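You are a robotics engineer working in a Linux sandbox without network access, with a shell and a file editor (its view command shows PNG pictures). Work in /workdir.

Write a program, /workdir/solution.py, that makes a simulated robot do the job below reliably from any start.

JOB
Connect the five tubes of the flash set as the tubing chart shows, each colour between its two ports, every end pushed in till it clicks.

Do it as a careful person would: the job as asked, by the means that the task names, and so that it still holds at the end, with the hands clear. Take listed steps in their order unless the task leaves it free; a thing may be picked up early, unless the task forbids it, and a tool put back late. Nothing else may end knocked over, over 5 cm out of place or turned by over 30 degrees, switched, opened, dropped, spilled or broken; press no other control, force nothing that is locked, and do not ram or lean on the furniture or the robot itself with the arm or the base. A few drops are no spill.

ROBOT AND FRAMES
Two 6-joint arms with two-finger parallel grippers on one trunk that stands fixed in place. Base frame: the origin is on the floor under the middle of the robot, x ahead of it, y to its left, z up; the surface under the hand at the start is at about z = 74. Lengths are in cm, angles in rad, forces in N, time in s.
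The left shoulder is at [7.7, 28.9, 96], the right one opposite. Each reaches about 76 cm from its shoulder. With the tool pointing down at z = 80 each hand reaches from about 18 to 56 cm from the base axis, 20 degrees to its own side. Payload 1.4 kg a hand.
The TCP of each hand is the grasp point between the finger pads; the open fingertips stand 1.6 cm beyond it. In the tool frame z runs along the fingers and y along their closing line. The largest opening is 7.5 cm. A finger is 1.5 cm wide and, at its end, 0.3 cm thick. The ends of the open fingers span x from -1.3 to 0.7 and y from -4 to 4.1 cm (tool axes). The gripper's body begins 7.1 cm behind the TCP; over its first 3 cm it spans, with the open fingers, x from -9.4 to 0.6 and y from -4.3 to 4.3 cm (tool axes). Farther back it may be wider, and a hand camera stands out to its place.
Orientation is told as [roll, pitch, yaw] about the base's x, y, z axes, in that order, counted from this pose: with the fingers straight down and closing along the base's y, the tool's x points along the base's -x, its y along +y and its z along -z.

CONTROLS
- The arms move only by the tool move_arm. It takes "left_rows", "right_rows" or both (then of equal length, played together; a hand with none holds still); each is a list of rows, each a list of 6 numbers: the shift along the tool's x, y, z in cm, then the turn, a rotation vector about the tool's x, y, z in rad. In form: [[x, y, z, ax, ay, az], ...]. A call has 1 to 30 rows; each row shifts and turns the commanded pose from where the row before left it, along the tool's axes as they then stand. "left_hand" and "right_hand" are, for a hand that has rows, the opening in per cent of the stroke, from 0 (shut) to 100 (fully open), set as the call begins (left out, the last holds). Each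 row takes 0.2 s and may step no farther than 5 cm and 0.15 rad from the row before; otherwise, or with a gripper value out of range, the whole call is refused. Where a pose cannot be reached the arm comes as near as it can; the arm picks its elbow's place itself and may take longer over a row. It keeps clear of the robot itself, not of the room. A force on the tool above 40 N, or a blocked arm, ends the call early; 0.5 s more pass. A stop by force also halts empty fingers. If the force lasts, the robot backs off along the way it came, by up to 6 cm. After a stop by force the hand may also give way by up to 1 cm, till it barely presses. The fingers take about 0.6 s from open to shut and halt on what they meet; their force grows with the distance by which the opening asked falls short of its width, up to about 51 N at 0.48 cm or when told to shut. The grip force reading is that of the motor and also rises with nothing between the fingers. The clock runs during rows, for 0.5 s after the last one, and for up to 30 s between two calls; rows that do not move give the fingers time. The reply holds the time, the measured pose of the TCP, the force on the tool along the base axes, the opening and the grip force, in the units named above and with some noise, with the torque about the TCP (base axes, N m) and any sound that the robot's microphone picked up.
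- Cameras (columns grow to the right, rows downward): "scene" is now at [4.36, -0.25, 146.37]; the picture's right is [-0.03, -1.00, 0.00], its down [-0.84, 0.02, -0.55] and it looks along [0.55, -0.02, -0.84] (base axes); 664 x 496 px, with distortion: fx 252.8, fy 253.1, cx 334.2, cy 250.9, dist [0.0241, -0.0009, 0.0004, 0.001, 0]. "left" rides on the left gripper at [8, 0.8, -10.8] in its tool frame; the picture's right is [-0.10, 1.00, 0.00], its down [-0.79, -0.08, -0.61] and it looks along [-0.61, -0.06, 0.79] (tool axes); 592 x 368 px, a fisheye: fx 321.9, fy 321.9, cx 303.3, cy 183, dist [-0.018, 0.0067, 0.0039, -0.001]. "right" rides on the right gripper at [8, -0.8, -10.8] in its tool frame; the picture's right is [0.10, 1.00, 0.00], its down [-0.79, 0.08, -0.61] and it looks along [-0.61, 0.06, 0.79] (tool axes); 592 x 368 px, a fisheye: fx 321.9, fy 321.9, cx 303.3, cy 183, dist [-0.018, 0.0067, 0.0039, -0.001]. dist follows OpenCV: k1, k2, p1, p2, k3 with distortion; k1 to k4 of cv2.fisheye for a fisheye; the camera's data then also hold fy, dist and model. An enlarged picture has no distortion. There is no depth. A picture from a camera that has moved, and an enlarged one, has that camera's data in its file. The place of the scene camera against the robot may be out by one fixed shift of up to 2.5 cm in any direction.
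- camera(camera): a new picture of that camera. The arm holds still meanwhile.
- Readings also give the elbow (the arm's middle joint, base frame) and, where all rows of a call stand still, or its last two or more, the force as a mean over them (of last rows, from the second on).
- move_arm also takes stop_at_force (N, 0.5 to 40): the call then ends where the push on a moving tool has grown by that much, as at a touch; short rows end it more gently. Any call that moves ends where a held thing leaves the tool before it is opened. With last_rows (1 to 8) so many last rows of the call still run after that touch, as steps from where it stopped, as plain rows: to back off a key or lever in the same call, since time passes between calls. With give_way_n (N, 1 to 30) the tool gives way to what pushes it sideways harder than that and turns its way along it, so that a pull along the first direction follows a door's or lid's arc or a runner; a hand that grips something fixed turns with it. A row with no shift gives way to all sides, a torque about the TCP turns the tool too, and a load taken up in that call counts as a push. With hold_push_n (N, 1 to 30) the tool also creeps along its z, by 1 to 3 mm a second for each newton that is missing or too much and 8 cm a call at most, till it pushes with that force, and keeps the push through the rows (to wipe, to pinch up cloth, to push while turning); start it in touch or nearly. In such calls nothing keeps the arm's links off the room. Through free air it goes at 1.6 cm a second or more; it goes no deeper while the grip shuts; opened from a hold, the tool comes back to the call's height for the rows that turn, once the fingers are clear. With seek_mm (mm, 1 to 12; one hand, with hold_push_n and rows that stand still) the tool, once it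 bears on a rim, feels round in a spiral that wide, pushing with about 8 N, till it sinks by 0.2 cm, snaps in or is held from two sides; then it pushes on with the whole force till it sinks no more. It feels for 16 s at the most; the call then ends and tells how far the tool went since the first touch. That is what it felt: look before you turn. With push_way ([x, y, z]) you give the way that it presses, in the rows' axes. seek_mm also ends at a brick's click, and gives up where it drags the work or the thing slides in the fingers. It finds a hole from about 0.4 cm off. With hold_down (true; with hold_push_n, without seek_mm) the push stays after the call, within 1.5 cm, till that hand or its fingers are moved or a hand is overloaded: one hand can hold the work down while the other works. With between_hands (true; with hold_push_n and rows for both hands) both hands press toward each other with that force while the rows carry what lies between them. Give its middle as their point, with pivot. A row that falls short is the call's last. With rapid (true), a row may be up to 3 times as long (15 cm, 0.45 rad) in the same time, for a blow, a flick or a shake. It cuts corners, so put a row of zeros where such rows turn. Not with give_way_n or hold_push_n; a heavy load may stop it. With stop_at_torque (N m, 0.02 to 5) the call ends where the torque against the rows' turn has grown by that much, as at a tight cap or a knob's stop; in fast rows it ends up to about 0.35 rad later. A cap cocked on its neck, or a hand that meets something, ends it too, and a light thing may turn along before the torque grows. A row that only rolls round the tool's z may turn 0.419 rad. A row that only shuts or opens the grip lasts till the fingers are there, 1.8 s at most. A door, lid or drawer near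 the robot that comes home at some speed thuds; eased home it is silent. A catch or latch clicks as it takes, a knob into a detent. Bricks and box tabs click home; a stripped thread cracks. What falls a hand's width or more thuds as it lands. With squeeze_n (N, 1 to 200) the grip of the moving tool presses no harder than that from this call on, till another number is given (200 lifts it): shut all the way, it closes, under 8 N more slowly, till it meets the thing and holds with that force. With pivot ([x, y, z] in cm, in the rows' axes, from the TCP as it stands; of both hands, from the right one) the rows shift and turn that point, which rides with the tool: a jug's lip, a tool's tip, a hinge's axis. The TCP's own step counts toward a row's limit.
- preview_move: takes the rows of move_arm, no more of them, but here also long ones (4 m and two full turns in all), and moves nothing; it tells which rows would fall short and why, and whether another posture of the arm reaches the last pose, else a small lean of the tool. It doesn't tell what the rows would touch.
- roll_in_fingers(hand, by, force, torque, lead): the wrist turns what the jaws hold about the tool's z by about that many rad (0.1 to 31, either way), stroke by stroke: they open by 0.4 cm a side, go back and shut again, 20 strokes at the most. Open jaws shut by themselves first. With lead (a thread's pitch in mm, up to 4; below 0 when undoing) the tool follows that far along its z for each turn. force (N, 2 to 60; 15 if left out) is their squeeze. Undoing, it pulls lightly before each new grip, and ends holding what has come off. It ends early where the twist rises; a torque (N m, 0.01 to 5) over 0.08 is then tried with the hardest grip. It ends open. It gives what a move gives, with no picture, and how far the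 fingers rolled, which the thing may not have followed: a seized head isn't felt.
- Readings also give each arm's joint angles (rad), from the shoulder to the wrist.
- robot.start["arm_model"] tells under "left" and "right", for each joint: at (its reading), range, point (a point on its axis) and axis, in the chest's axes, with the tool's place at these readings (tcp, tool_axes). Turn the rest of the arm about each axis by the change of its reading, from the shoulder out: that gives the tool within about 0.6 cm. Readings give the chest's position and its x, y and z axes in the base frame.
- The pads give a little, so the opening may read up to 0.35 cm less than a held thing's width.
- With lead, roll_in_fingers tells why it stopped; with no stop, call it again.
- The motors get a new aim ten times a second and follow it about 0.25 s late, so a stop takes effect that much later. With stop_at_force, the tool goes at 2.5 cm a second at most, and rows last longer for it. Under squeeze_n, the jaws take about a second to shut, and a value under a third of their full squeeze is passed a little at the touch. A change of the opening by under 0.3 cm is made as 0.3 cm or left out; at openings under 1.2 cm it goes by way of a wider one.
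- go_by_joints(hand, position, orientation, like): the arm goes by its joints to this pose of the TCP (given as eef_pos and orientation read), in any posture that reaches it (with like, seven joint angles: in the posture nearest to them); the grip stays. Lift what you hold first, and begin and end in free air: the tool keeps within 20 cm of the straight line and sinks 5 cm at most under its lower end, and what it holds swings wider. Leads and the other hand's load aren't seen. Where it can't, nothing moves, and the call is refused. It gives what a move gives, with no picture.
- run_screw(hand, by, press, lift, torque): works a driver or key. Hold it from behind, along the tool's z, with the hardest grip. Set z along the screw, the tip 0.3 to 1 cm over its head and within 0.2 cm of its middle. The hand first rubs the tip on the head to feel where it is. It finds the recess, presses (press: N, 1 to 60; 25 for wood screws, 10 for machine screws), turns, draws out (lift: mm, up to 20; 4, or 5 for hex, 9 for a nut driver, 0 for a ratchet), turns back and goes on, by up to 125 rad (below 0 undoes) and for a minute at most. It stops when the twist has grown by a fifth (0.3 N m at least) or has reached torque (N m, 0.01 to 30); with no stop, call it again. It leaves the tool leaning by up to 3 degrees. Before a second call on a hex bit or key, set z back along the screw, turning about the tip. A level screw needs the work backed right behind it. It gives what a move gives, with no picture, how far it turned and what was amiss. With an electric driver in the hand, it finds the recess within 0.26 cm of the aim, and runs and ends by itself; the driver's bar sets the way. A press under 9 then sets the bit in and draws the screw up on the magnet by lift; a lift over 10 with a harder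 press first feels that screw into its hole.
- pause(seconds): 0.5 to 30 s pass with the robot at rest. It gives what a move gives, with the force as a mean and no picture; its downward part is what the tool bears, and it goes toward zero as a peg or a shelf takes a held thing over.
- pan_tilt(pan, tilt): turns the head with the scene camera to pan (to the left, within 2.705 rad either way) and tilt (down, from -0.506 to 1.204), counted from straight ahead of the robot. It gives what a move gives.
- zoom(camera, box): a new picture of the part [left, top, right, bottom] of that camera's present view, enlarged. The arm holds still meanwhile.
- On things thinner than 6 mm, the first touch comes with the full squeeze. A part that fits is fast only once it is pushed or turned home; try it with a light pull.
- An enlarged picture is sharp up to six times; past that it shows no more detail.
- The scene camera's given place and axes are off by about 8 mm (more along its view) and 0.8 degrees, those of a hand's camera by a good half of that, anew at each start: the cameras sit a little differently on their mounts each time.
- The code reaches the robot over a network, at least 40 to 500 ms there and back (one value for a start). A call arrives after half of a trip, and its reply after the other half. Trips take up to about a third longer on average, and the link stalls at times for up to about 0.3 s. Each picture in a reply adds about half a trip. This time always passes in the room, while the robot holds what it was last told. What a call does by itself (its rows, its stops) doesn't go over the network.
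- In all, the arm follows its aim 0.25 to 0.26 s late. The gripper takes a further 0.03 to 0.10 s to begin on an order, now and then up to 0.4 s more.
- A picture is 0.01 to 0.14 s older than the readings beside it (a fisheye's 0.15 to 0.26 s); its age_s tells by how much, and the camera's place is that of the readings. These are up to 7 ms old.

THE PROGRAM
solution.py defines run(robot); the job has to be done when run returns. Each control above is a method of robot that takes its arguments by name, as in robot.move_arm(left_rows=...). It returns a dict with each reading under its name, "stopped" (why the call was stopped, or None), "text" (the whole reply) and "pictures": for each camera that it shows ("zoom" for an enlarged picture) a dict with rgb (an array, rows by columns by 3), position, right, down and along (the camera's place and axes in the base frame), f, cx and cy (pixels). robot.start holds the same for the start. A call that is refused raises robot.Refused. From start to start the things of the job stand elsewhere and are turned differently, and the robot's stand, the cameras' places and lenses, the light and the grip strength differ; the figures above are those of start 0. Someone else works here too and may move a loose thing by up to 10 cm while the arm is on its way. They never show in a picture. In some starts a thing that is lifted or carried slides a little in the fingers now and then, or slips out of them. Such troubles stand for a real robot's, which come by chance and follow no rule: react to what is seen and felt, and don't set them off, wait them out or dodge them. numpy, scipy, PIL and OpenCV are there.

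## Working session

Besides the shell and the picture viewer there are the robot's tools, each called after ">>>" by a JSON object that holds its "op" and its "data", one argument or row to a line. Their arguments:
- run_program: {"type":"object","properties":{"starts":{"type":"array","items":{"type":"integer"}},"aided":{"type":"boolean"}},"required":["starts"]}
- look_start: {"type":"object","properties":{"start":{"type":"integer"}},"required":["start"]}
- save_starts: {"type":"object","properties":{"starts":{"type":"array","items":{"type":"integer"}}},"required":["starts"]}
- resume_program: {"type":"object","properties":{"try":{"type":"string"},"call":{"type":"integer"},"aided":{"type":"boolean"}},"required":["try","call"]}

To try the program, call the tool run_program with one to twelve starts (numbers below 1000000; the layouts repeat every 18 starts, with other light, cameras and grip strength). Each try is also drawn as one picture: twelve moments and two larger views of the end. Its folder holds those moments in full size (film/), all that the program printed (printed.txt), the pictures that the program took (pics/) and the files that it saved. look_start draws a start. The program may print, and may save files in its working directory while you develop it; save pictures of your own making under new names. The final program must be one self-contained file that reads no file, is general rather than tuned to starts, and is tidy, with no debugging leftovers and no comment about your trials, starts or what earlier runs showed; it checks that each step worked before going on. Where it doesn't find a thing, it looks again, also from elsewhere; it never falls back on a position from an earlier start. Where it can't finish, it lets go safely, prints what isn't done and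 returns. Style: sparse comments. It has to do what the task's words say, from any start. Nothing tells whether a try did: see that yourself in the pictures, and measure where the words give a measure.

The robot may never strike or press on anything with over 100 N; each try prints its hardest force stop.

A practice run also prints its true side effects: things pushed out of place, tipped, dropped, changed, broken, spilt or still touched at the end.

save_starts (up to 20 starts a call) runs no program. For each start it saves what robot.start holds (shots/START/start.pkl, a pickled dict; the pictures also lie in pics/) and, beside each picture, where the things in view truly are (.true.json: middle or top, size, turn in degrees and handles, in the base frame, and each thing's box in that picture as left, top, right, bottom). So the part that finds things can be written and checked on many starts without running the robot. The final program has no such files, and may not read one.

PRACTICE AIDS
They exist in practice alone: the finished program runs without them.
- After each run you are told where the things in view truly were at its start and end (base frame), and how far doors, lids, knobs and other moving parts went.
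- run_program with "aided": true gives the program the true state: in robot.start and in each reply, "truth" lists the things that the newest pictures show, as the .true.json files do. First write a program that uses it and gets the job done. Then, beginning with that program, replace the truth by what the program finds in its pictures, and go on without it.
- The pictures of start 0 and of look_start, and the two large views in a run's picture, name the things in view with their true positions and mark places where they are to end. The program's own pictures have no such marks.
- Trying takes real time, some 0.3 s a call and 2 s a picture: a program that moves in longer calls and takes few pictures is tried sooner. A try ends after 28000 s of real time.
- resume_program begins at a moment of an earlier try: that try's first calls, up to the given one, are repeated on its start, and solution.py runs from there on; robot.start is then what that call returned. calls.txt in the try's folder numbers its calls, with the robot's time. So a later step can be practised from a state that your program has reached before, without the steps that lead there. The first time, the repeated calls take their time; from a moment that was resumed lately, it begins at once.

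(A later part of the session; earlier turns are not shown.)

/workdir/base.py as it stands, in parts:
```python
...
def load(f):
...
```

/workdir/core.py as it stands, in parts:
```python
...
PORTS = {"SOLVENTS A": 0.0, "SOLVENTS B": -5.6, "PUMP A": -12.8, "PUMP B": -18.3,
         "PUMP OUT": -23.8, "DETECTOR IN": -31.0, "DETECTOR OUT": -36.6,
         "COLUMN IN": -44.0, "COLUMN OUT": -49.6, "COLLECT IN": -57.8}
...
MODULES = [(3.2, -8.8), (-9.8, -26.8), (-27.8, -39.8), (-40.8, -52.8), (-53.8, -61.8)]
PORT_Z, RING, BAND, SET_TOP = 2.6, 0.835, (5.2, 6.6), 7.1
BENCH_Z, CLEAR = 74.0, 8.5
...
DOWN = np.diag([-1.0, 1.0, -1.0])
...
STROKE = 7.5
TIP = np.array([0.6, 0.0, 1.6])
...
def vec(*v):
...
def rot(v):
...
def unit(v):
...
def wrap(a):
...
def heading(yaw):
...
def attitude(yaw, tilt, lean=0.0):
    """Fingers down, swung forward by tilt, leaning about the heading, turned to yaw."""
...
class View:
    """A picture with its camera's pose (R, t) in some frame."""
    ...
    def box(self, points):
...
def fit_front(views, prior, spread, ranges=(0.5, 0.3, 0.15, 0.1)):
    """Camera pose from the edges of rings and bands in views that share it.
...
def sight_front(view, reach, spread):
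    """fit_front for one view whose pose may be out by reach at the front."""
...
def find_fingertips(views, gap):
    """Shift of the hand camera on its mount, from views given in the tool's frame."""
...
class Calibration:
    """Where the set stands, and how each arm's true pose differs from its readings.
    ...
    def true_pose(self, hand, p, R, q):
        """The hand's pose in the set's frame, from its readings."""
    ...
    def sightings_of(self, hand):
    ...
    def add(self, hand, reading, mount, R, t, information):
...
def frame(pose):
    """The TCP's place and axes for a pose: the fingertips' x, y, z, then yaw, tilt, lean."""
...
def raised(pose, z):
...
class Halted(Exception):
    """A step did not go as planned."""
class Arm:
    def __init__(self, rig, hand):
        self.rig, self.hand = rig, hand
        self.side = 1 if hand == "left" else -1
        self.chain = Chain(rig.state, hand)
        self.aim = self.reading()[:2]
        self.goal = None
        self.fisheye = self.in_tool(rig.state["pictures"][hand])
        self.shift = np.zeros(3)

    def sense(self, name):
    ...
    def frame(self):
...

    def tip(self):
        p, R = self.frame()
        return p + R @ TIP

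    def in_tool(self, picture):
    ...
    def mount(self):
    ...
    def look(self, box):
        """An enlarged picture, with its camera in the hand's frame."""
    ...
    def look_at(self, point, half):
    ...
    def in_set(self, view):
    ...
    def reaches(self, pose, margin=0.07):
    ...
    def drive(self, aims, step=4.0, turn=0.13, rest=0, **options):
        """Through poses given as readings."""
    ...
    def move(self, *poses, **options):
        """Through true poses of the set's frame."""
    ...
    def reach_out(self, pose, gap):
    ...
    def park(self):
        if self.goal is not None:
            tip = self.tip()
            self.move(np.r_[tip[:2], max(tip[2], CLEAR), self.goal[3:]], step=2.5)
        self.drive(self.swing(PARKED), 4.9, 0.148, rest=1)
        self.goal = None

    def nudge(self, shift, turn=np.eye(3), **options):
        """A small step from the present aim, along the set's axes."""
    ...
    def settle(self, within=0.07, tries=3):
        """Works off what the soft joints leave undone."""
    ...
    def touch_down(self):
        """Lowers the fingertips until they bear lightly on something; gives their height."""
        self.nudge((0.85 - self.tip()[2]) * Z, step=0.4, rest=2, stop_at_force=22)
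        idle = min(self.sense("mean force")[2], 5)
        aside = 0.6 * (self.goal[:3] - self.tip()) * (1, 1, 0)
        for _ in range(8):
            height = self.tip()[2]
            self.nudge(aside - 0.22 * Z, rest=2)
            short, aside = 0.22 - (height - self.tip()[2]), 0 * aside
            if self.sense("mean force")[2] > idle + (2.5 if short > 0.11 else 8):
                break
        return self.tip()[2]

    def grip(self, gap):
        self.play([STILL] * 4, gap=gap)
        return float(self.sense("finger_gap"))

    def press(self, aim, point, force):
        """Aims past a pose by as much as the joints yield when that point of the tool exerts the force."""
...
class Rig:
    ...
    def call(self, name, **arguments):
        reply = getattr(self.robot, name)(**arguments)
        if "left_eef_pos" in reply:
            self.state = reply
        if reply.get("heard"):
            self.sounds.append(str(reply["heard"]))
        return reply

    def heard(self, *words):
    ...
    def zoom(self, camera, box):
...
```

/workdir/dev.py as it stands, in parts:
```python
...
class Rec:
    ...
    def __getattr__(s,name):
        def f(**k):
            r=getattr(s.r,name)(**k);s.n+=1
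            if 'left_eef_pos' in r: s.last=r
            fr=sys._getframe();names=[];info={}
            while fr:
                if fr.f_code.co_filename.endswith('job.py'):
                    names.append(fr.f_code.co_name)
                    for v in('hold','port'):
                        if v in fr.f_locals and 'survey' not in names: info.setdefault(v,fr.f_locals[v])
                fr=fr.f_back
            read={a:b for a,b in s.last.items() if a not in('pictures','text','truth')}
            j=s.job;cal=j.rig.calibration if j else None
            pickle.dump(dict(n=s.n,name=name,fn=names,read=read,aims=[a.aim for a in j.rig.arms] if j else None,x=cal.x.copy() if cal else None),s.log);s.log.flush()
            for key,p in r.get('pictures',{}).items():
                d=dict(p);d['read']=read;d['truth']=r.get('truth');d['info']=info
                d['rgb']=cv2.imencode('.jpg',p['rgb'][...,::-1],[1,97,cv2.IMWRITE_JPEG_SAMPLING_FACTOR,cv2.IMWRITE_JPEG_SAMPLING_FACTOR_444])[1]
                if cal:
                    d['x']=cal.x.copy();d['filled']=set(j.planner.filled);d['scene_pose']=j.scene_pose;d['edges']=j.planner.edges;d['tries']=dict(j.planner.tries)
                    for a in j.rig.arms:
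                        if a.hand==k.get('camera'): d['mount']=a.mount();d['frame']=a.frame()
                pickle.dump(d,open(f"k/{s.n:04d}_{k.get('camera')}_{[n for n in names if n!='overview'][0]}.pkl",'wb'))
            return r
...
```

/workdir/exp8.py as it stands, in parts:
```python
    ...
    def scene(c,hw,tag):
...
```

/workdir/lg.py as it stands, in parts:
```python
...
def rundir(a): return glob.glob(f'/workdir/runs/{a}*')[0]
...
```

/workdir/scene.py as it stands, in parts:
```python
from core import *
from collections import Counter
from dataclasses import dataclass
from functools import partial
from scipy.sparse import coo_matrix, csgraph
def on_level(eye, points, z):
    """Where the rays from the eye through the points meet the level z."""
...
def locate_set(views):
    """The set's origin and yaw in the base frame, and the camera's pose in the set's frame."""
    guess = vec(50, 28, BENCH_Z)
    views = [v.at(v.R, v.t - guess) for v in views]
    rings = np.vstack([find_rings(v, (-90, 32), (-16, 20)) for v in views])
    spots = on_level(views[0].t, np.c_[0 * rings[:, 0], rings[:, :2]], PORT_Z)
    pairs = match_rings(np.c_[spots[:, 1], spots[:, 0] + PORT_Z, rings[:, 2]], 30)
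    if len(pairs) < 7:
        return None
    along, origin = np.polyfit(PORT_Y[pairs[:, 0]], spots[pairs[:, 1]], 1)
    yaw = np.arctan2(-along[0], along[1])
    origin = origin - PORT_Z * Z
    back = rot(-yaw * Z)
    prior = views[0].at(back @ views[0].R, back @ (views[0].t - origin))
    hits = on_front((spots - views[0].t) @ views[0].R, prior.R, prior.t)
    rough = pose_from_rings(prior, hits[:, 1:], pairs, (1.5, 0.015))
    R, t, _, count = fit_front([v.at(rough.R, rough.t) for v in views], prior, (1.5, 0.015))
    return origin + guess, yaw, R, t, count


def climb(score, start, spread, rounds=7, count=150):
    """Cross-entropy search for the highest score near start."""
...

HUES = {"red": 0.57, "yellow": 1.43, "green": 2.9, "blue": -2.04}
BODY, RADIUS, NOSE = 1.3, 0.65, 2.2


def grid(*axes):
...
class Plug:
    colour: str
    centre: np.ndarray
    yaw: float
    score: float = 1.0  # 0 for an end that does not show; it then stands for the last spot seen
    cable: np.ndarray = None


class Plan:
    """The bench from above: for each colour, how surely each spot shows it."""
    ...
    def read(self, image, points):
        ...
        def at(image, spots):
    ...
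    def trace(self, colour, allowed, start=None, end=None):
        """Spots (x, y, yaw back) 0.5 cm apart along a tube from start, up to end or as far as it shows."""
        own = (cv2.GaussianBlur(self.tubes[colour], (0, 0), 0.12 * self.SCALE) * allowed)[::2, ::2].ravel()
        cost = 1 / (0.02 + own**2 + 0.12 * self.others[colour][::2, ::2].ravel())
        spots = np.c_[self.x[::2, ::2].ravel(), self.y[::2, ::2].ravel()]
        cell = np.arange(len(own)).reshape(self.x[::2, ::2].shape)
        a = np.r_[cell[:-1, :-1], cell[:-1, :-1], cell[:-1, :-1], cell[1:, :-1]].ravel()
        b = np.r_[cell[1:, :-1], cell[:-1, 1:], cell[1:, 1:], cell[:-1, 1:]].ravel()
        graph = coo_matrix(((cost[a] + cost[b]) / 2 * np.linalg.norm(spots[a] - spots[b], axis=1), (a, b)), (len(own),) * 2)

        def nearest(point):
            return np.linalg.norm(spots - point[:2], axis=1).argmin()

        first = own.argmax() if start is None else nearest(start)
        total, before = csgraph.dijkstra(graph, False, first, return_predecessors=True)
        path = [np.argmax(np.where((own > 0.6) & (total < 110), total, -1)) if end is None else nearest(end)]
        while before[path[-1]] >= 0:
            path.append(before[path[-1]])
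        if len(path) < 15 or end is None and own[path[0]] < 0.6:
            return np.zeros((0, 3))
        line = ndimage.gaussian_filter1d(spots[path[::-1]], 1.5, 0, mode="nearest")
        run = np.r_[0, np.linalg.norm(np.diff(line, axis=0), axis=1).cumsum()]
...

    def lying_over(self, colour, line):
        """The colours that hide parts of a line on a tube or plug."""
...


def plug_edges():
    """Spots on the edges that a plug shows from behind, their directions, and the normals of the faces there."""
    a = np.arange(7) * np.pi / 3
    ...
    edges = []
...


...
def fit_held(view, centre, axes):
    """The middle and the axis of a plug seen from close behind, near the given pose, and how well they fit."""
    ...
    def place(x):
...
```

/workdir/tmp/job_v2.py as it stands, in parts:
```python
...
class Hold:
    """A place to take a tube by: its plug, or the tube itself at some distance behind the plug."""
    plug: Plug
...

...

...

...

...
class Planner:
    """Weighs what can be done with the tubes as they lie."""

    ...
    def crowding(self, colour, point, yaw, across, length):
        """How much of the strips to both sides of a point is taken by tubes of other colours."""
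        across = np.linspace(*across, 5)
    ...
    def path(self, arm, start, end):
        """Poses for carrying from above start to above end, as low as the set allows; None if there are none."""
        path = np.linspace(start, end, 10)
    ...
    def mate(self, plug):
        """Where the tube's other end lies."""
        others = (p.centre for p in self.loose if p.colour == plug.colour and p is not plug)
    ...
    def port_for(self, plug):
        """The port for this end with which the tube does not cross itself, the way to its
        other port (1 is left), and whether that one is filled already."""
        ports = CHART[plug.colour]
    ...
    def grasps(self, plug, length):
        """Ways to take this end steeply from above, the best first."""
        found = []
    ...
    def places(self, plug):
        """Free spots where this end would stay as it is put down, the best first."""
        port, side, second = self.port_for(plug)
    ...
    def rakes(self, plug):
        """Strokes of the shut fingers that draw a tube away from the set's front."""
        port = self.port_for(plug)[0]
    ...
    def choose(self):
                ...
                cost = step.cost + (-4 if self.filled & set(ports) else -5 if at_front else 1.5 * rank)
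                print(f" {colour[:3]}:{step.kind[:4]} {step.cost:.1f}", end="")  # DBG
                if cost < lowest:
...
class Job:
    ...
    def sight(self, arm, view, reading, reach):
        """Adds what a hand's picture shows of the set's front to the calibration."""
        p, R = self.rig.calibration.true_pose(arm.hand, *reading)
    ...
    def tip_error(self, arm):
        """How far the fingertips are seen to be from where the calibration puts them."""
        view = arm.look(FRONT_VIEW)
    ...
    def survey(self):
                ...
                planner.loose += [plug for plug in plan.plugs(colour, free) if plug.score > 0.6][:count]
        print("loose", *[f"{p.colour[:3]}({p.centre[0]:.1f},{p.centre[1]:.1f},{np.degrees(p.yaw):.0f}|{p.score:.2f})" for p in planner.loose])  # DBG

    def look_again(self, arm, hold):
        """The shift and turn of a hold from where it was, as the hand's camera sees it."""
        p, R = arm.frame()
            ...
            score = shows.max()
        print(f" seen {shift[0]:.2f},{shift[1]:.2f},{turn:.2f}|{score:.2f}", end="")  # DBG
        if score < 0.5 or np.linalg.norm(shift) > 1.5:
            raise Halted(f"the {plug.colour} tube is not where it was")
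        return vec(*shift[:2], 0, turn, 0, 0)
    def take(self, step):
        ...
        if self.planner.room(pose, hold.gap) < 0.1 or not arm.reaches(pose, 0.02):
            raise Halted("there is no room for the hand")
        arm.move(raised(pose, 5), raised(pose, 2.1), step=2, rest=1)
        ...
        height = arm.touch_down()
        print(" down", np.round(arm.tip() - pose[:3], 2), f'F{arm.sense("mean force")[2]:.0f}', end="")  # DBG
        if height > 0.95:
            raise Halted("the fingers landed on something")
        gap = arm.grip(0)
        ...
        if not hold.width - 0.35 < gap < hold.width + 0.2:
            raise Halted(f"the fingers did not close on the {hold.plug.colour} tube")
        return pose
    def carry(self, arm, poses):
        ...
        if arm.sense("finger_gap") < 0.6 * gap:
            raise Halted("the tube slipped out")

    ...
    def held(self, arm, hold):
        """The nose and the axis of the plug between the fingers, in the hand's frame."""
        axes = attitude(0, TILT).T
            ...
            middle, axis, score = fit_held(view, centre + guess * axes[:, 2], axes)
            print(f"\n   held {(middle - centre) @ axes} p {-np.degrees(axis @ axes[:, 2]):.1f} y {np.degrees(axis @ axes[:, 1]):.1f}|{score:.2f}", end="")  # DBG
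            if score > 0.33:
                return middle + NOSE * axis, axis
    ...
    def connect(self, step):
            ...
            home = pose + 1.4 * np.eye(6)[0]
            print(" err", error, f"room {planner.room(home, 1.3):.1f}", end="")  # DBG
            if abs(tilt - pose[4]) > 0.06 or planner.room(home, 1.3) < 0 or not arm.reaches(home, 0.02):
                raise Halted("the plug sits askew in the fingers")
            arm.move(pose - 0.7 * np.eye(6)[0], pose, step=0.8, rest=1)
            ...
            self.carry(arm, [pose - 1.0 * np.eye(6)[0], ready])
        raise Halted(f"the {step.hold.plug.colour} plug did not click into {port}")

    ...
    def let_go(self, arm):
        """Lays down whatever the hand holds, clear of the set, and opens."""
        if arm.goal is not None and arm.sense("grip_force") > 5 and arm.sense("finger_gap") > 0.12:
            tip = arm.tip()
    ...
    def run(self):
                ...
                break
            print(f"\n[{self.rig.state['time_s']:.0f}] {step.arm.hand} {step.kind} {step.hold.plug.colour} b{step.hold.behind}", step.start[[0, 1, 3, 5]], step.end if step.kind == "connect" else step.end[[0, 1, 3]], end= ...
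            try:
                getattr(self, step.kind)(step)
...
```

View /workdir/tmp/m.png

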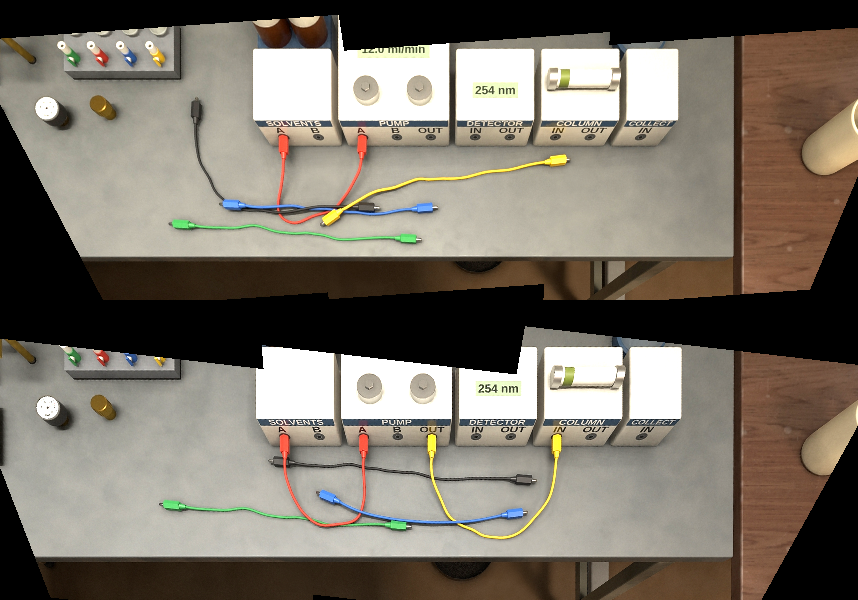

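```bash
cd /workdir && python - <<'E'
s=open('scene.py').read()
s=s.replace("BODY, RADIUS, NOSE = 1.3, 0.65, 2.2\n","RADIUS, BODY, NOSE, BOOT = 0.65, 1.3, 2.2, 2.3  # of a plug, from its middle\n")
s=s.replace('''    score: float = 1.0  # 0 for an end that does not show; it then stands for the last spot seen
    cable: np.ndarray = None
''','''    score: float = 1.0  # 0 for an end that does not show: it stands where its tube was last seen
    cable: np.ndarray = None
    unseen: float = 0.0
''')
s=s.replace("(total < 110)","(total < 150)")
i=s.index('    def lying_over');j=s.index('def plug_edges')
s=s[:i].rstrip()+'''


class Layout:
    """Which ports are filled, how the tubes run, and where their loose ends lie."""

    def __init__(self, plan, edges, believed):
        beside = ((plan.y > MODULES[0][0] + 0.6) & (plan.y < 26)) | (plan.y < MODULES[-1][1] - 0.6)
        self.bench = (plan.x > edges[0]) & (plan.y > edges[1]) & ((plan.x < -0.4) | beside)
        self.plan, self.filled, self.loose, self.lines = plan, {}, [], {}
        for colour, ports in CHART.items():
            for port in ports:
                self.inspect(colour, port, 0.45 if port in believed else 0.75)
            self.follow(colour)

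    def inspect(self, colour, port, least):
        """Notes a plug in this port, with how far it stands out from being home."""
        (x, y, yaw), score = climb(partial(self.plan.likeness, colour, z=PORT_Z), [-BODY - 0.1, PORTS[port], 0],
                                   (0.35, 0.1, 0.05), 6, 200)
        out = 0.06 - BODY - x
        if score > least and -0.4 < out < 1.1 and abs(y - PORTS[port]) < 0.45 and abs(yaw) < 0.35:
            self.filled[port] = out if score > 0.7 else 0.0

    def follow(self, colour):
        plan, allowed, ends, plugs = self.plan, self.bench.copy(), [], []
        length = LENGTHS[colour] - 2 * BOOT
        for port in self.filled.keys() & CHART[colour]:
            x, y, _ = on_level(plan.eye, vec(-BODY, PORTS[port], PORT_Z), RADIUS)
            allowed &= np.hypot(plan.x - x, plan.y - y) > 2.0
            ends.append(on_level(plan.eye, vec(-BODY - BOOT, PORTS[port], PORT_Z), RADIUS))
            plugs.append(None)
        for plug in plan.plugs(colour, allowed) if len(ends) < 2 else []:
            boot = plug.centre - BOOT * heading(plug.yaw)
            if len(ends) == 2 or plug.score < 0.6:
                break
            if plug.score > 0.8 or not ends or abs(len(plan.trace(colour, self.bench, ends[0], boot)) / 2 - length) < 4:
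                ends.append(boot)
                plugs.append(plug)
        line = plan.trace(colour, self.bench, *(ends or plan.trace(colour, self.bench)[-1:]))
        line = line if len(ends) == 2 else line[:int(2 * length)]
        self.lines[colour] = line
        for k, cable in enumerate([line, line[::-1] + np.pi * Z]):
            if k < len(plugs) and plugs[k]:
                plugs[k].cable = cable
                self.loose.append(plugs[k])
            elif k >= len(plugs) and len(cable):
                centre = vec(*cable[0, :2], RADIUS) + BOOT * heading(cable[0, 2])
                self.loose.append(Plug(colour, centre, cable[0, 2], 0, cable, length - len(line) / 2))

    def lying_over(self, plug, behind):
        """The colours of the tubes that lie over a plug and its tube, up to that far behind it."""
        body = plug.centre + np.arange(BODY, -BOOT, -0.5)[:, None] * heading(plug.yaw)
        line = np.vstack([body, plug.cable[:max(0, int(2 * (behind - BOOT)))]])[:, :2]
        line = np.linspace(line[:-1], line[1:], 4, endpoint=False).reshape(-1, 2)
        hidden, over = self.plan.read(self.plan.tubes[plug.colour], line) < 0.35, set()
        for colour, other in self.lines.items():
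            spots = line[hidden & (self.plan.read(self.plan.tubes[colour], line) > 0.6)]
            if colour != plug.colour and len(other) and (cKDTree(other[:, :2]).query(spots)[0] < 2.5).any():
                over.add(colour)
        return over

    def undone(self):
        return [port for port in PORTS if self.filled.get(port, np.inf) > PROUD]


'''+s[j:]
s=s.replace("HUES = {","""CHART = {"red": ("SOLVENTS A", "PUMP A"), "blue": ("SOLVENTS B", "PUMP B"), "black": ("DETECTOR OUT", "COLLECT IN"),
         "yellow": ("PUMP OUT", "COLUMN IN"), "green": ("DETECTOR IN", "COLUMN OUT")}
LENGTHS = {"red": 32, "blue": 32, "green": 38, "yellow": 39.5, "black": 40.5}
PROUD = 0.11
HUES = {""")
open('scene.py','w').write(s)

c=open('core.py').read()
c=c.replace('''    def tip(self):
        p, R = self.frame()
        return p + R @ TIP
''','''    def pose(self):
        p, R = self.frame()
        back, lean, yaw = Rotation.from_matrix(R @ DOWN).as_euler("yxz")
        return np.r_[p + R @ TIP, yaw, -back, lean]

    def tip(self):
        return self.pose()[:3]
''')
c=c.replace('''                self.aim = self.reading()[:2]
                raise Halted(trouble)''','''                self.aim = self.reading()[:2]
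                self.goal = None if self.goal is None else self.pose()
                raise Halted(trouble)''')
c=c.replace('''        if self.goal is not None:
            tip = self.tip()
            self.move(np.r_[tip[:2], max(tip[2], CLEAR), self.goal[3:]], step=2.5)
''','''        if self.goal is not None and self.tip()[2] < CLEAR:
            self.move(np.r_[self.tip()[:2], CLEAR, self.goal[3:]], step=2.5)
''')
c=c.replace('''        reply = getattr(self.robot, name)(**arguments)
''','''        try:
            reply = getattr(self.robot, name)(**arguments)
        except self.robot.Refused as refusal:
            for arm in self.arms:
                arm.aim = arm.reading()[:2]
            raise Halted(f"{name} was refused: {refusal}") from refusal
''')
open('core.py','w').write(c)
E
cat > job.py <<'E'
from scene import *

TILT, STEEP, BEHIND, OPEN = 0.7, 0.2, 0.3, 2.3
AHEAD = np.eye(6)[0]
FRONT_VIEW = [100, 30, 510, 300]


def finger_points():
    levels = [-7.1, -5.4, -4.8, -3.8, -2.1, -0.9, 0.3, 1.6]
    fronts, thicknesses = [-9.5, -9.5, -7.6, -5.6, -3.6, -2.3, -1.0, -0.1], [2.3, 2.3, 1.9, 1.4, 0.9, 0.7, 0.5, 0.3]
    slices = []
    for z in np.linspace(levels[0], levels[-1], 15):
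        front = np.interp(z, levels, fronts)
        slices.append(grid(np.linspace(front, TIP[0], 3 - int(front)), [np.interp(z, levels, thicknesses)], [z]))
    return np.vstack(slices)


FINGER = finger_points()
HOUSING = np.vstack([grid(np.linspace(-9.5, 0.6, 7), np.linspace(-4.3, 4.3, 6), [-7.1, -10.1]),
                     grid(np.linspace(3.5, 10, 5), np.linspace(-2.6, 2.6, 4), [-10.6, -13.6])])


def pose_at(point, z, yaw, tilt, lean=0.0):
    return vec(point[0], point[1], z, wrap(yaw), tilt, lean)


def port_pose(port, back=0.0):
    return vec(-BODY - BEHIND - back, PORTS[port], PORT_Z - 0.5, 0, TILT, 0)


def bearing_of(v):
    return np.arctan2(v[1], v[0])


def other_port(colour, port):
    return next(p for p in CHART[colour] if p != port)


@dataclass
class Hold:
    """A place to take a tube by: its plug, or the tube itself at some distance behind the plug."""
    plug: Plug
    point: np.ndarray
    yaw: float
    behind: float

    @classmethod
    def of(cls, plug, behind=BEHIND):
        return cls(plug, plug.centre - behind * heading(plug.yaw), plug.yaw, behind)

    @property
    def width(self):
        return 2 * RADIUS if self.behind < BODY else 0.5

    @property
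    def gap(self):
        return self.width + 1.0


@dataclass
class Step:
    cost: float
    kind: str
    arm: Arm
    hold: Hold
    start: np.ndarray
    end: object


class Planner:
    """Weighs what can be done with the tubes as they lie."""

    def __init__(self, arms, edges):
        self.arms, self.edges = arms, edges
        self.layout, self.tries = None, Counter()

    def room(self, pose, gap):
        """The least distance from the set, the plugs in it and what stands near, as the hand comes down to this pose."""
        finger = FINGER + gap / 2 * Y
        p, R = frame(pose)
        x, y, z = (p + np.vstack([finger, finger * (1, -1, 1), HOUSING]) @ R.T).T
        beside = np.maximum(y - MODULES[0][0], MODULES[-1][1] - y)
        housing = np.maximum(np.maximum(-x, z - SET_TOP), beside)
        nook = np.min([beside, 27 - y, np.maximum(10 - x, 16 - y)], 0)
        apart = np.minimum(housing, np.maximum(2.5 - x, nook) + 2 * (z > 12))
        over = np.minimum(x + 4.5, 0)**2 + np.maximum(z - PORT_Z, 0)**2
        for port in self.layout.filled:
            apart = np.minimum(apart, np.sqrt(over + (y - PORTS[port])**2) - 0.9)
        return apart.min()

    def crowding(self, colour, point, yaw, across, length):
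        """How much of the strips to both sides of a point is taken by tubes of other colours."""
        across, plan = np.linspace(*across, 5), self.layout.plan
        spots = grid(np.linspace(-length, length, 7), np.r_[across, -across], [0]) @ rot(yaw * Z).T
        return plan.read(plan.others[colour], spots + vec(point[0], point[1], 0)).mean()

    def trouble(self, hold):
        """The cost of other tubes under or between the fingers."""
        beside = self.crowding(hold.plug.colour, hold.point, hold.yaw, (hold.width / 2, hold.gap / 2 + 0.5), 0.8)
        between = self.crowding(hold.plug.colour, hold.point, hold.yaw, (0.05, 0.3), 0.8)
        return 30 * beside + 15 * between + 0.6 * abs(hold.behind - BEHIND)**0.5

    def pinned(self, hold):
        """The cost of other tubes that would be lifted with this end."""
        return 12 * len(self.layout.lying_over(hold.plug, hold.behind + 0.5))

    def hanging(self, plug):
        return not plug.score and (plug.centre[:2] < np.add(self.edges, 1.5)).any()

    def fits(self, arm, pose, gap):
        return arm.reaches(pose) and arm.reaches(raised(pose, CLEAR), 0.04) and self.room(pose, gap) > 0.35

    def path(self, arm, start, end):
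        """Poses for carrying from above start to above end, as low as the set allows; None if there are none."""
        path = np.linspace(start, end, 10)
        path[1:-1, 0] = np.minimum(path[1:-1, 0], -5.5)
        if abs(end[3] - start[3]) < 2.2:
            for z in (4.5, 6.5, 9):
                poses = [raised(pose, z) for pose in path]
                if all(arm.reaches(pose, 0.03) and self.room(pose, 1.4) > 0.5 for pose in poses[1:-1]):
                    return poses
        return None

    @staticmethod
    def serves(arm, port):
        return arm.reaches(port_pose(port, -1.2)) and arm.reaches(raised(port_pose(port), CLEAR), 0.04)

    def stretch(self, arm, port):
        return 0.02 * abs(PORTS[port] - arm.side * 30 + arm.rig.calibration.x[1])

    def can_connect(self, arm, point, yaw, port, slack=0.0):
        return self.serves(arm, port) and all(self.fits(arm, pose_at(point, 0, yaw + turn, TILT), OPEN)
                                              for turn in {-slack, slack})

    def mate(self, plug):
        """Where the tube's other end lies."""
        others = (p.centre for p in self.layout.loose if p.colour == plug.colour and p is not plug)
        return next(others, plug.centre - LENGTHS[plug.colour] * heading(plug.yaw))

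    def port_for(self, plug):
        """The port for this end with which the tube does not cross itself, the way to its
        other port (1 is left), and whether that one is filled already."""
        ports = CHART[plug.colour]
        free = [port for port in ports if port not in self.layout.filled]
        port = free[0] if plug.centre[1] > self.mate(plug)[1] else free[-1]
        return port, -1 if port == ports[0] else 1, len(free) == 1

    def tail_cost(self, plug):
        """The cost of connecting this end first, by what becomes of the other."""
        (port, side, second), mate = self.port_for(plug), self.mate(plug)
        if second:
            return 0
        length = LENGTHS[plug.colour]
        pushed = length - 9 - side * (mate[1] - PORTS[port])
        landing = vec(np.clip(mate[0], -13, -7), PORTS[port] + side * (length - 9), 0)
        served = any(self.can_connect(arm, landing, side * 1.4, other_port(plug.colour, port)) for arm in self.arms)
        return (0.15 * max(pushed - 5, 0)**2 + 2.5 * (not served)
                + 6 * self.crowding(plug.colour, landing, np.pi / 2, (0.2, 1.8), 2.0))

    def connections(self, plug):
        port = self.port_for(plug)[0]
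        cost = 3 * (1 - plug.score) + self.tail_cost(plug)
        for hold in [Hold.of(plug, behind) for behind in (0.0, BEHIND, 0.7) if plug.score]:
            start, extra = pose_at(hold.point, 0, hold.yaw, TILT), self.trouble(hold) + self.pinned(hold)
            for arm in self.arms:
                if self.can_connect(arm, hold.point, hold.yaw, port) and self.path(arm, start, port_pose(port, 4)):
                    yield Step(cost + extra + self.stretch(arm, port), "connect", arm, hold, start, port)

    def holds(self, plug, length):
        yield from (Hold.of(plug, behind) for behind in (-0.4, BEHIND, 0.8) if plug.score)
        for k, spot in list(enumerate(plug.cable))[2:int(2 * length):2]:
            if (spot[:2] > np.add(self.edges, 1.3)).all():
                yield Hold(plug, vec(*spot[:2], 0), spot[2], BOOT + k / 2)

    def grasps(self, plug, length):
        """Ways to take this end steeply from above, the best first."""
        found = []
        for hold in self.holds(plug, length):
            trouble = self.trouble(hold)
            for arm in self.arms:
                for yaw in (hold.yaw, hold.yaw + np.pi):
                    leans = [0, -0.2 * np.sign(np.sin(yaw))]
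                    pose = next((p for p in (pose_at(hold.point, 0, yaw, STEEP, lean) for lean in leans)
                                 if self.fits(arm, p, hold.gap)), None)
                    if pose is not None:
                        found.append((trouble + 2 * abs(pose[5]), arm, hold, pose))
        return sorted(found, key=lambda grasp: grasp[0])

    def spot_cost(self, colour, spot, yaw):
        return 25 * self.crowding(colour, spot - heading(yaw), yaw, (0.2, 2.4), 3.2) + 0.025 * (spot[0] + 10)**2

    def places(self, plug):
        """Free spots where this end would stay as it is put down, the best first."""
        port, side, second = self.port_for(plug)
        length, mate, found = LENGTHS[plug.colour], self.mate(plug), []
        others = np.array([p.centre for p in self.layout.loose if p.colour != plug.colour]).reshape(-1, 3)
        for spot in grid(np.arange(self.edges[0] + 4, -4.9, 1.25), np.arange(self.edges[1] + 5, 22, 2), [RADIUS]):
            way = np.linalg.norm(spot - plug.centre)
            if second:
                span = spot - vec(-5, PORTS[other_port(plug.colour, port)], RADIUS)
                taut = np.linalg.norm(span) / (length - 3.7)
                if not 0.5 < taut < 0.92 or side * span[1] > -8:
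                    continue
                yaws, cost = [bearing_of(span) + side * 0.85 * np.sqrt(6 * (1 - taut))], 0
            else:
                drawn = np.linalg.norm(spot - mate) - length
                if drawn < -1.5:
                    continue
                line = unit(spot - mate - np.clip(drawn, 0, length - 5) * 0.5 * unit(plug.centre - mate))
                along = np.clip((spot - others) @ line, 0, length)
                cost = 1.0 * (np.linalg.norm(spot - along[:, None] * line - others, axis=1) < 1.8).sum()
                cost += 0.15 * max(side * (PORTS[port] - spot[1]) - 5 + 2 * length * (side * line[1] > 0) - 9, 0)**2
                yaws = [bearing_of(line), bearing_of(line) + side * 0.45]
            for k, yaw in enumerate(yaws if way > 2.5 else []):
                found.append((cost + 0.03 * way + self.spot_cost(plug.colour, spot, yaw) + 0.4 * k, spot, yaw))
        return sorted(found, key=lambda place: place[0])[:120]

    def shifts(self, plug):
        """Moves of this end to where a hand can connect it from, or at least part of the way round."""
        port = self.port_for(plug)[0]
        grasps = [(extra + self.pinned(hold), arm, hold, start) for extra, arm, hold, start in self.grasps(plug, 3.5)]
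        grasps = sorted(grasps, key=lambda grasp: grasp[0])[:8]
        places = self.places(plug) if grasps and plug.score else []
        places = [place for place in places if place[0] < 8]
        for most, base in ((np.pi, 2), (1.0, 6)):
            for cost, spot, yaw in places:
                if any(self.can_connect(arm, spot, yaw, port, 0.2) for arm in self.arms):
                    for extra, arm, hold, start in grasps:
                        turn = np.clip(wrap(yaw - hold.yaw), -most, most)
                        end = pose_at(spot - hold.behind * heading(hold.yaw + turn), 0, start[3] + turn, STEEP)
                        if extra < grasps[0][0] + 4 and self.fits(arm, end, hold.gap) and self.path(arm, start, end):
                            yield Step(base + cost + extra, "shift", arm, hold, start, end)
                            return

    def pulls(self, plug):
        """Pulls on the tube that draw this end out from under others, or back over the bench's edge."""
        grasps, hanging, anchored = self.grasps(plug, 18), self.hanging(plug), self.port_for(plug)[2]
        exposed = any(extra < 2 and hold.behind < BODY and not self.pinned(hold) for extra, _, hold, _ in grasps)
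        for extra, arm, hold, start in grasps[:10]:
            slack = LENGTHS[plug.colour] - BOOT - plug.unseen - hold.behind
            for turn, way in grid(np.linspace(-1.0, 1.0, 5), [8, 12] if hanging else [4, 7]):
                point = hold.point - way * heading(hold.yaw + turn)
                line = unit((plug.centre - point) * (1, 1, 0))
                centre = point + line * (np.linalg.norm((plug.centre - hold.point)[:2]) + hanging * plug.unseen)
                cost = self.spot_cost(plug.colour, centre, bearing_of(line))
                if hanging:
                    cost = np.sqrt(cost) - 4
                elif max(point[0], hold.point[0]) > -9:
                    cost += 15 * self.crowding(plug.colour, (point + hold.point) / 2, hold.yaw + turn, (0.2, 1.2), way / 2)
                twist = np.clip(wrap(bearing_of(line) - hold.yaw), -0.6, 0.6)
                end = pose_at(point, 0, start[3] + twist, STEEP)
                taut = anchored and len(plug.cable) and np.linalg.norm(point[:2] - plug.cable[-1, :2]) > slack - 1
                if (point[:2] > np.add(self.edges, 2.5)).all() and not taut and self.fits(arm, end, hold.gap):
                    end[2] = 4.5 if hanging else 1.8
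                    yield Step((10 if exposed else 3) + extra + 0.5 * cost, "pull", arm, hold, start, end)

    def rakes(self, plug):
        """Strokes of the shut fingers that draw a tube away from the set's front."""
        for hold in self.holds(plug, 9):
            if hold.behind < BODY or hold.point[0] < -4:
                continue
            for arm in self.arms:
                for side in (-1, 1):
                    start = vec(min(hold.point[0] + 1.1, -0.45), hold.point[1], 0, side * np.pi / 2, 0.1, -side * 0.4)
                    end = np.r_[-6.5, start[1:]]
                    if (self.room(start, 0) > 0.1 and self.room(end, 0) > 0.5 and arm.reaches(raised(start, CLEAR))
                            and arm.reaches(start) and arm.reaches(end)):
                        yield Step(5.5 + 0.2 * hold.behind + 3 * max(0, hold.point[0] + 1.5), "rake", arm, hold, start, end)

    def seatings(self):
        """Pushes on plugs that are in their ports but not home."""
        for colour, ports in CHART.items():
            for port in set(ports) & set(self.layout.undone()) & self.layout.filled.keys():
                out = self.layout.filled[port]
                hold = Hold.of(Plug(colour, vec(-BODY - out, PORTS[port], PORT_Z), 0))
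                for arm in self.arms:
                    if self.serves(arm, port) and self.tries[port] < 3:
                        cost = (-10 if out > 0.35 else 99) + self.stretch(arm, port)
                        yield Step(cost, "seat", arm, hold, port_pose(port, out), port)

    def attempt(self, step):
        if step.kind == "seat":
            return step.end
        return step.hold.plug.colour, self.port_for(step.hold.plug)[0], step.kind

    def best_for(self, plugs):
        """The cheapest step for one tube; what was tried before costs more."""
        leading = [p for p in plugs if self.tail_cost(p) < 8 or self.hanging(p)] or plugs
        hanging, steps = any(map(self.hanging, plugs)), []
        for least, offers in ((0, self.connections), (2.5, self.shifts), (3.5, self.pulls), (6, self.rakes)):
            if hanging or all(step.cost > least for step in steps):
                for step in [step for plug in leading for step in offers(plug)]:
                    step.cost += 2 * self.tries[self.attempt(step)] - 8 * self.hanging(step.hold.plug)
                    steps.append(step)
        return min(steps, key=lambda step: step.cost, default=None)

    def choose(self):
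        """A begun tube is finished first, one at the front is freed early, one that lies under others waits."""
        steps, unfinished = list(self.seatings()), {plug.colour for plug in self.layout.loose}
        for rank, (colour, ports) in enumerate(CHART.items()):
            step = self.best_for([plug for plug in self.layout.loose if plug.colour == colour])
            if step is not None:
                at_front = step.kind != "connect" and step.hold.plug.centre[0] > -4.5
                step.cost += -4 if self.layout.filled.keys() & ports else -5 if at_front else 1.5 * rank
                if step.kind in ("connect", "shift"):
                    step.cost += 7 * len(self.layout.lying_over(step.hold.plug, LENGTHS[colour]) & unfinished)
                print(f" {colour[:3]}:{step.kind[:4]} {step.cost:.1f}", end="")  # DBG
                steps.append(step)
        best = min(steps, key=lambda step: step.cost, default=None)
        if best is not None:
            self.tries[self.attempt(best)] += 1
        return best


class Job:
    HEAD_AIMS = [(0.0, 1.0), (0.3, 0.95), (-0.3, 0.95), (0.0, 0.8)]
    PORT_AIMS = [(0, -0.05), (0, -0.24), (-0.17, -0.1), (0.17, -0.1), (0, 0.14)]

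    def __init__(self, robot):
        self.rig = Rig(robot)
        self.scene = View(robot.start["pictures"]["scene"])
        self.head_aims = list(self.HEAD_AIMS)
        self.scene_pose, self.planner, self.filled = None, None, set()

    def overview(self):
        boxes = [self.scene.box(grid([27, 60], [y - 22, y + 22], [BENCH_Z])) for y in (40, 0, -40)]
        return [View(self.rig.zoom("scene", box)) for box in boxes]

    def look_elsewhere(self):
        """Turns the head to an aim that it has not had yet."""
        if not self.head_aims:
            raise Halted("nothing more can be seen to do")
        pan, tilt = self.head_aims.pop(0)
        self.rig.call("pan_tilt", pan=pan, tilt=tilt)
        before, self.scene = self.scene, View(self.rig.call("camera", camera="scene")["pictures"]["scene"])
        if self.scene_pose:
            turn = self.scene_pose[0] @ before.R.T
            prior = self.scene.at(turn @ self.scene.R, self.scene_pose[1] + turn @ (self.scene.t - before.t))
            self.scene_pose = fit_front([v.at(prior.R, prior.t) for v in self.overview()], prior, (0.3, 0.008))[:2]

    def find_set(self):
        for arm in self.rig.arms:
            arm.park()
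        while not (found := locate_set(views := self.overview())):
            self.look_elsewhere()
        origin, yaw, *self.scene_pose = found
        self.rig.calibration = Calibration({a.hand: a.chain for a in self.rig.arms}, origin, yaw)
        plan = Plan([v.at(*self.scene_pose) for v in views], (-30, -90), (0, 30))
        edges = (plan.x[plan.plain[:, 300:900].mean(1) > 0.5, 0].min(),
                 plan.y[0, plan.plain[150:290].mean(0) > 0.5].min())
        self.planner = Planner(self.rig.arms, edges)

    def calibrate(self, arm):
        """Looks at the set's front from several poses to learn where the hand truly is."""
        calibration, views, readings = self.rig.calibration, [], []
        for y, x, z, yaw, tilt in [(14, -11, 9, 0, 0.6), (22, -8, 6, 0, 0.7), (8, -7, 5, 0, 0.7), (-4, -8, 6, -0.5, 0.5),
                                   (2, -9, 6, 0.6, 0.5), (14, -10, 9, 0, 0.2), (20, -8, 6, -0.8, 0.6)]:
            pose = vec(x, np.clip(arm.side * y - calibration.x[1], -54, -3), z, arm.side * yaw, tilt, 0)
            if not arm.reaches(pose):
                continue
            if views:
                arm.move(pose, rest=2)
            else:
                arm.reach_out(pose, STROKE)
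            views.append(arm.look(FRONT_VIEW))
            readings.append(arm.reading())
            self.sight(arm, views[-1], readings[-1], 3.0 if calibration.sightings_of(arm.hand) else 6.0)
        if len(calibration.sightings_of(arm.hand)) < 3:
            raise Halted(f"the {arm.hand} hand's camera does not see the ports")
        calibration.sightings = [s for s in calibration.sightings if s[0] != arm.hand]
        arm.shift = find_fingertips(views, arm.sense("finger_gap"))
        for view, reading in zip(views, readings):
            self.sight(arm, view.at(*arm.mount()), reading, 3.0)
        print(arm.hand, len(calibration.sightings_of(arm.hand)), len(views), arm.shift, calibration.x[:4], self.planner.edges)  # DBG

    def sight(self, arm, view, reading, reach):
        """Adds what a hand's picture shows of the set's front to the calibration."""
        p, R = self.rig.calibration.true_pose(arm.hand, *reading)
        R, t, information, count = sight_front(view.at(R @ view.R, p + R @ view.t), reach, (reach / 3, 0.05))
        if count > 40:
            self.rig.calibration.add(arm.hand, reading, (view.R, view.t), R, t, information)

    def tip_error(self, arm):
        """How far the fingertips are seen to be from where the calibration puts them."""
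        view = arm.look(FRONT_VIEW)
        prior = arm.in_set(view)
        R, t, information, count = fit_front([prior], prior, (0.35, 0.03))
        if count < 40:
            return np.zeros(3)
        self.rig.calibration.add(arm.hand, arm.reading(), arm.mount(), R, t, information)
        return t + R @ view.R.T @ (TIP - view.t) - arm.tip()

    def survey(self):
        plan = Plan([v.at(*self.scene_pose) for v in self.overview()], (-22, -78), (10, 36))
        self.planner.layout = layout = Layout(plan, self.planner.edges, self.filled)
        print(*[f"({p} gone)" for p in self.filled - set(layout.filled)], *[f"({p} out {o:.2f})" for p, o in layout.filled.items() if o > PROUD or p not in self.filled], end="")  # DBG
        self.filled = set(layout.filled)
        print("loose", *[f"{p.colour[:3]}({p.centre[0]:.1f},{p.centre[1]:.1f},{np.degrees(p.yaw):.0f}|{p.score:.2f})" for p in layout.loose])  # DBG

    def look_again(self, arm, hold):
        """The shift and turn of a hold from where it was, as the hand's camera sees it."""
        p, R = arm.frame()
        view = arm.in_set(arm.look_at(R.T @ (hold.point - p), 5))
        plan, plug = Plan([view], hold.point[:2] - 6, hold.point[:2] + 6), hold.plug
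        if hold.behind < BODY:
            pose, score = climb(partial(plan.likeness, plug.colour), [*plug.centre[:2], plug.yaw], (0.5, 0.5, 0.1), 7, 300)
            seen = Hold.of(Plug(plug.colour, vec(*pose[:2], RADIUS), pose[2]), hold.behind)
            shift, turn = seen.point - hold.point, wrap(seen.yaw - hold.yaw)
        else:
            sideways = np.linspace(-0.9, 0.9, 19)
            spots = grid(sideways, np.linspace(-1, 1, 9), [0])[:, [1, 0, 2]] @ rot(hold.yaw * Z).T + hold.point
            spots = on_level(plan.eye, spots * (1, 1, 0) + 0.25 * Z, RADIUS).reshape(len(sideways), -1, 3)
            shows = ndimage.uniform_filter1d(plan.read(plan.tubes[plug.colour], spots).mean(1), 5)
            shift, turn = sideways[(shows - 0.1 * np.abs(sideways)).argmax()] * heading(hold.yaw + np.pi / 2), 0
            score = shows.max()
        print(f" seen {shift[0]:.2f},{shift[1]:.2f},{turn:.2f}|{score:.2f}", end="")  # DBG
        if score < 0.5 or np.linalg.norm(shift) > 1.5:
            raise Halted(f"the {plug.colour} tube is not where it was")
        return vec(*shift[:2], 0, turn, 0, 0)

    def close_on(self, arm, hold):
        gap = arm.grip(0)
        print(" gap", gap, end="")  # DBG
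        if not hold.width - 0.42 < gap < hold.width + 0.2:
            raise Halted(f"the fingers did not close on the {hold.plug.colour} tube")

    def take(self, step):
        arm, hold, pose = step.arm, step.hold, step.start
        hover = np.r_[pose[:2], 6, pose[3], min(pose[4], 0.45), pose[5]]
        arm.reach_out(hover if self.planner.fits(arm, hover, hold.gap) else raised(pose, CLEAR), hold.gap)
        pose = pose + self.look_again(arm, hold)
        if self.planner.room(pose, hold.gap) < 0.1 or not arm.reaches(pose, 0.02):
            raise Halted("there is no room for the hand")
        arm.move(raised(pose, 5), raised(pose, 2.1), step=2, rest=1)
        arm.settle(0.1, 2)
        height = arm.touch_down()
        print(" down", np.round(arm.tip() - pose[:3], 2), f'F{arm.sense("mean force")[2]:.0f}', end="")  # DBG
        if height > 0.95:
            raise Halted("the fingers landed on something")
        self.close_on(arm, hold)
        return pose

    def carry(self, arm, poses):
        gap = arm.sense("finger_gap")
        arm.move(*poses, step=2.5, turn=0.12, rest=2)
        if arm.sense("finger_gap") < min(0.6 * gap, gap - 0.08):
            raise Halted("the tube slipped out")

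    def put_down(self, arm, gap):
        arm.nudge((0.5 - arm.tip()[2]) * Z, step=0.4, rest=1)
        arm.grip(gap + 0.3)

    def shift(self, step):
        start = self.take(step)
        path = self.planner.path(step.arm, step.start, step.end)
        self.carry(step.arm, [raised(start, path[0][2]), *path[1:], raised(step.end, 1.8)])
        self.put_down(step.arm, step.hold.gap)

    def pull(self, step):
        self.carry(step.arm, [raised(self.take(step), step.end[2]), step.end, raised(step.end, 1.8)])
        self.put_down(step.arm, step.hold.gap)

    def rake(self, step):
        arm = step.arm
        arm.reach_out(raised(step.start, CLEAR) - AHEAD, 0)
        arm.move(raised(step.start, 2.1) - 0.3 * AHEAD, step=1.5, rest=1)
        arm.goal = raised(step.start, 2.1)
        arm.settle(0.1, 2)
        height = arm.touch_down()
        print(" down", np.round(arm.tip() - step.start[:3], 2), arm.sense("mean force"), end="")  # DBG
        arm.goal = raised(step.end, height)
        arm.nudge((step.end[0] - step.start[0]) * X + 0.08 * Z, step=0.6, rest=1)

    def held(self, arm, step):
        """The nose and the axis of the plug between the fingers, in the hand's frame."""
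        axes = attitude(0, TILT).T
        centre = TIP + axes @ vec(step.hold.behind, 0, 0.55)
        view = arm.look_at(centre, 2.2)
        for guess in (0, 0.4, -0.35):
            middle, axis, score = fit_held(view, centre + guess * axes[:, 2], axes)
            print(f"\n   held {(middle - centre) @ axes} p {-np.degrees(axis @ axes[:, 2]):.1f} y {np.degrees(axis @ axes[:, 1]):.1f}|{score:.2f}", end="")  # DBG
            if score > 0.33:
                return middle + NOSE * axis, axis
        if self.planner.tries[self.planner.attempt(step)] < 3:
            raise Halted("the plug does not show well between the fingers")
        return centre + NOSE * axes[:, 0], axes[:, 0]

    def connect(self, step):
        arm, port, planner = step.arm, step.end, self.planner
        ready = port_pose(port, 4)
        start = self.take(step)
        path = planner.path(arm, step.start, ready)
        self.carry(arm, [raised(start, path[0][2]), *path[1:], ready])
        for dy, dz in self.PORT_AIMS:
            nose, axis = self.held(arm, step)
            level = attitude(0, TILT) @ axis
            tilt = TILT - np.arcsin(level[2])
            pose = vec(0, 0, 0, -bearing_of(level), np.clip(tilt, 0.6, 0.92), 0)
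            error = self.tip_error(arm)
            pose[:3] = vec(-0.5, PORTS[port] + dy, PORT_Z + dz) - attitude(*pose[3:]) @ (nose - TIP) - error
            home = pose + 1.4 * AHEAD
            print(" err", error, f"room {planner.room(home, 1.3):.1f}", end="")  # DBG
            if abs(tilt - pose[4]) > 0.06 or planner.room(home, 1.3) < 0 or not arm.reaches(home, 0.02):
                raise Halted("the plug sits askew in the fingers")
            arm.move(pose - 0.7 * AHEAD, pose, step=0.8, rest=1)
            arm.settle(0.06)
            entered = self.push(arm, nose, 0.5, 20)
            if self.rig.heard("snap", "click"):
                self.filled.add(port)
                arm.grip(2.6)
                return
            self.carry(arm, [pose - AHEAD, ready])
            if entered:
                break
        raise Halted(f"the {step.hold.plug.colour} plug did not click into {port}")

    def seat(self, step):
        arm, pose = step.arm, step.start
        arm.reach_out(raised(pose, 7) - 2 * AHEAD, OPEN)
        pose = pose - np.r_[self.tip_error(arm), 0, 0, 0]
        arm.move(raised(pose, 5), pose, step=1.2, rest=1)
        arm.settle(0.08)
        self.close_on(arm, step.hold)
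        nose = TIP + attitude(0, TILT).T @ vec(BEHIND + NOSE, 0, 0.5)
        self.push(arm, nose, 0, 20 if self.planner.layout.filled[step.end] > 0.35 else 14)
        arm.grip(2.6)

    def push(self, arm, nose, clearance, most):
        """Pushes the held plug ahead, ever harder till it clicks, and eases off. False if it stays on the rim."""
        (p, R), lag, start = arm.aim, arm.aim[0] - arm.reading()[0], arm.tip()[0]
        ahead = heading(self.rig.calibration.x[3])

        def lean(force, dip=0.0):
            point, turned = p + R @ nose + (arm.tip()[0] - start - 0.025 * force + 0.15) * ahead, rot(-dip * Y) @ R
            arm.press((point - turned @ nose, turned), nose, force * ahead)

        self.rig.sounds.clear()
        arm.drive([(p + (clearance + 0.1) * ahead, R)], step=0.3, rest=1)
        depths = []
        for force, dip in [(2, 0), (5, 0), (8, 0), (11, 0), (13.5, 0), (16, 0), (18, 0), (18, 0.06), (20, 0.06)]:
            if force > most or self.rig.heard("snap", "click"):
                break
            lean(force, dip)
            depths.append(arm.tip()[0] - start - clearance)
            if clearance and force == 8 and depths[-1] - depths[0] < 0.27 and depths[-1] < 0.45:
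                print(" rim", np.array(depths), end="")  # DBG
                arm.drive([(p + clearance * ahead, R)], step=1.0, rest=1)
                return False
        print(" push", np.array(depths), self.rig.sounds, arm.sense("mean force").round(), end="")  # DBG
        lean(6)
        arm.drive([(arm.reading()[0] + lag, R)], step=0.8, rest=1)
        return True

    def let_go(self, arm):
        """Lays down whatever the hand holds, clear of the set, and opens."""
        if arm.goal is None or arm.sense("grip_force") < 5:
            return
        pose = arm.pose()
        if pose[2] > 1.0 and arm.sense("finger_gap") > 0.08:
            clear = np.r_[min(pose[0], -6.5), pose[1:4], min(pose[4], TILT), pose[5]]
            arm.move(clear, raised(clear, 1.8), step=1, rest=1)
            self.put_down(arm, OPEN)
        else:
            arm.grip(max(arm.sense("finger_gap") + 0.6, 1.3))

    def withdraw(self, arm):
        """Frees the hand and parks it."""
        for _ in range(4):
            try:
                self.let_go(arm)
                return arm.park()
            except Halted:
                print("  (withdraw halted)", end="")  # DBG
                with suppress(Halted):
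                    arm.grip(OPEN)
                    arm.nudge(2 * Z - X, step=1, rest=1)
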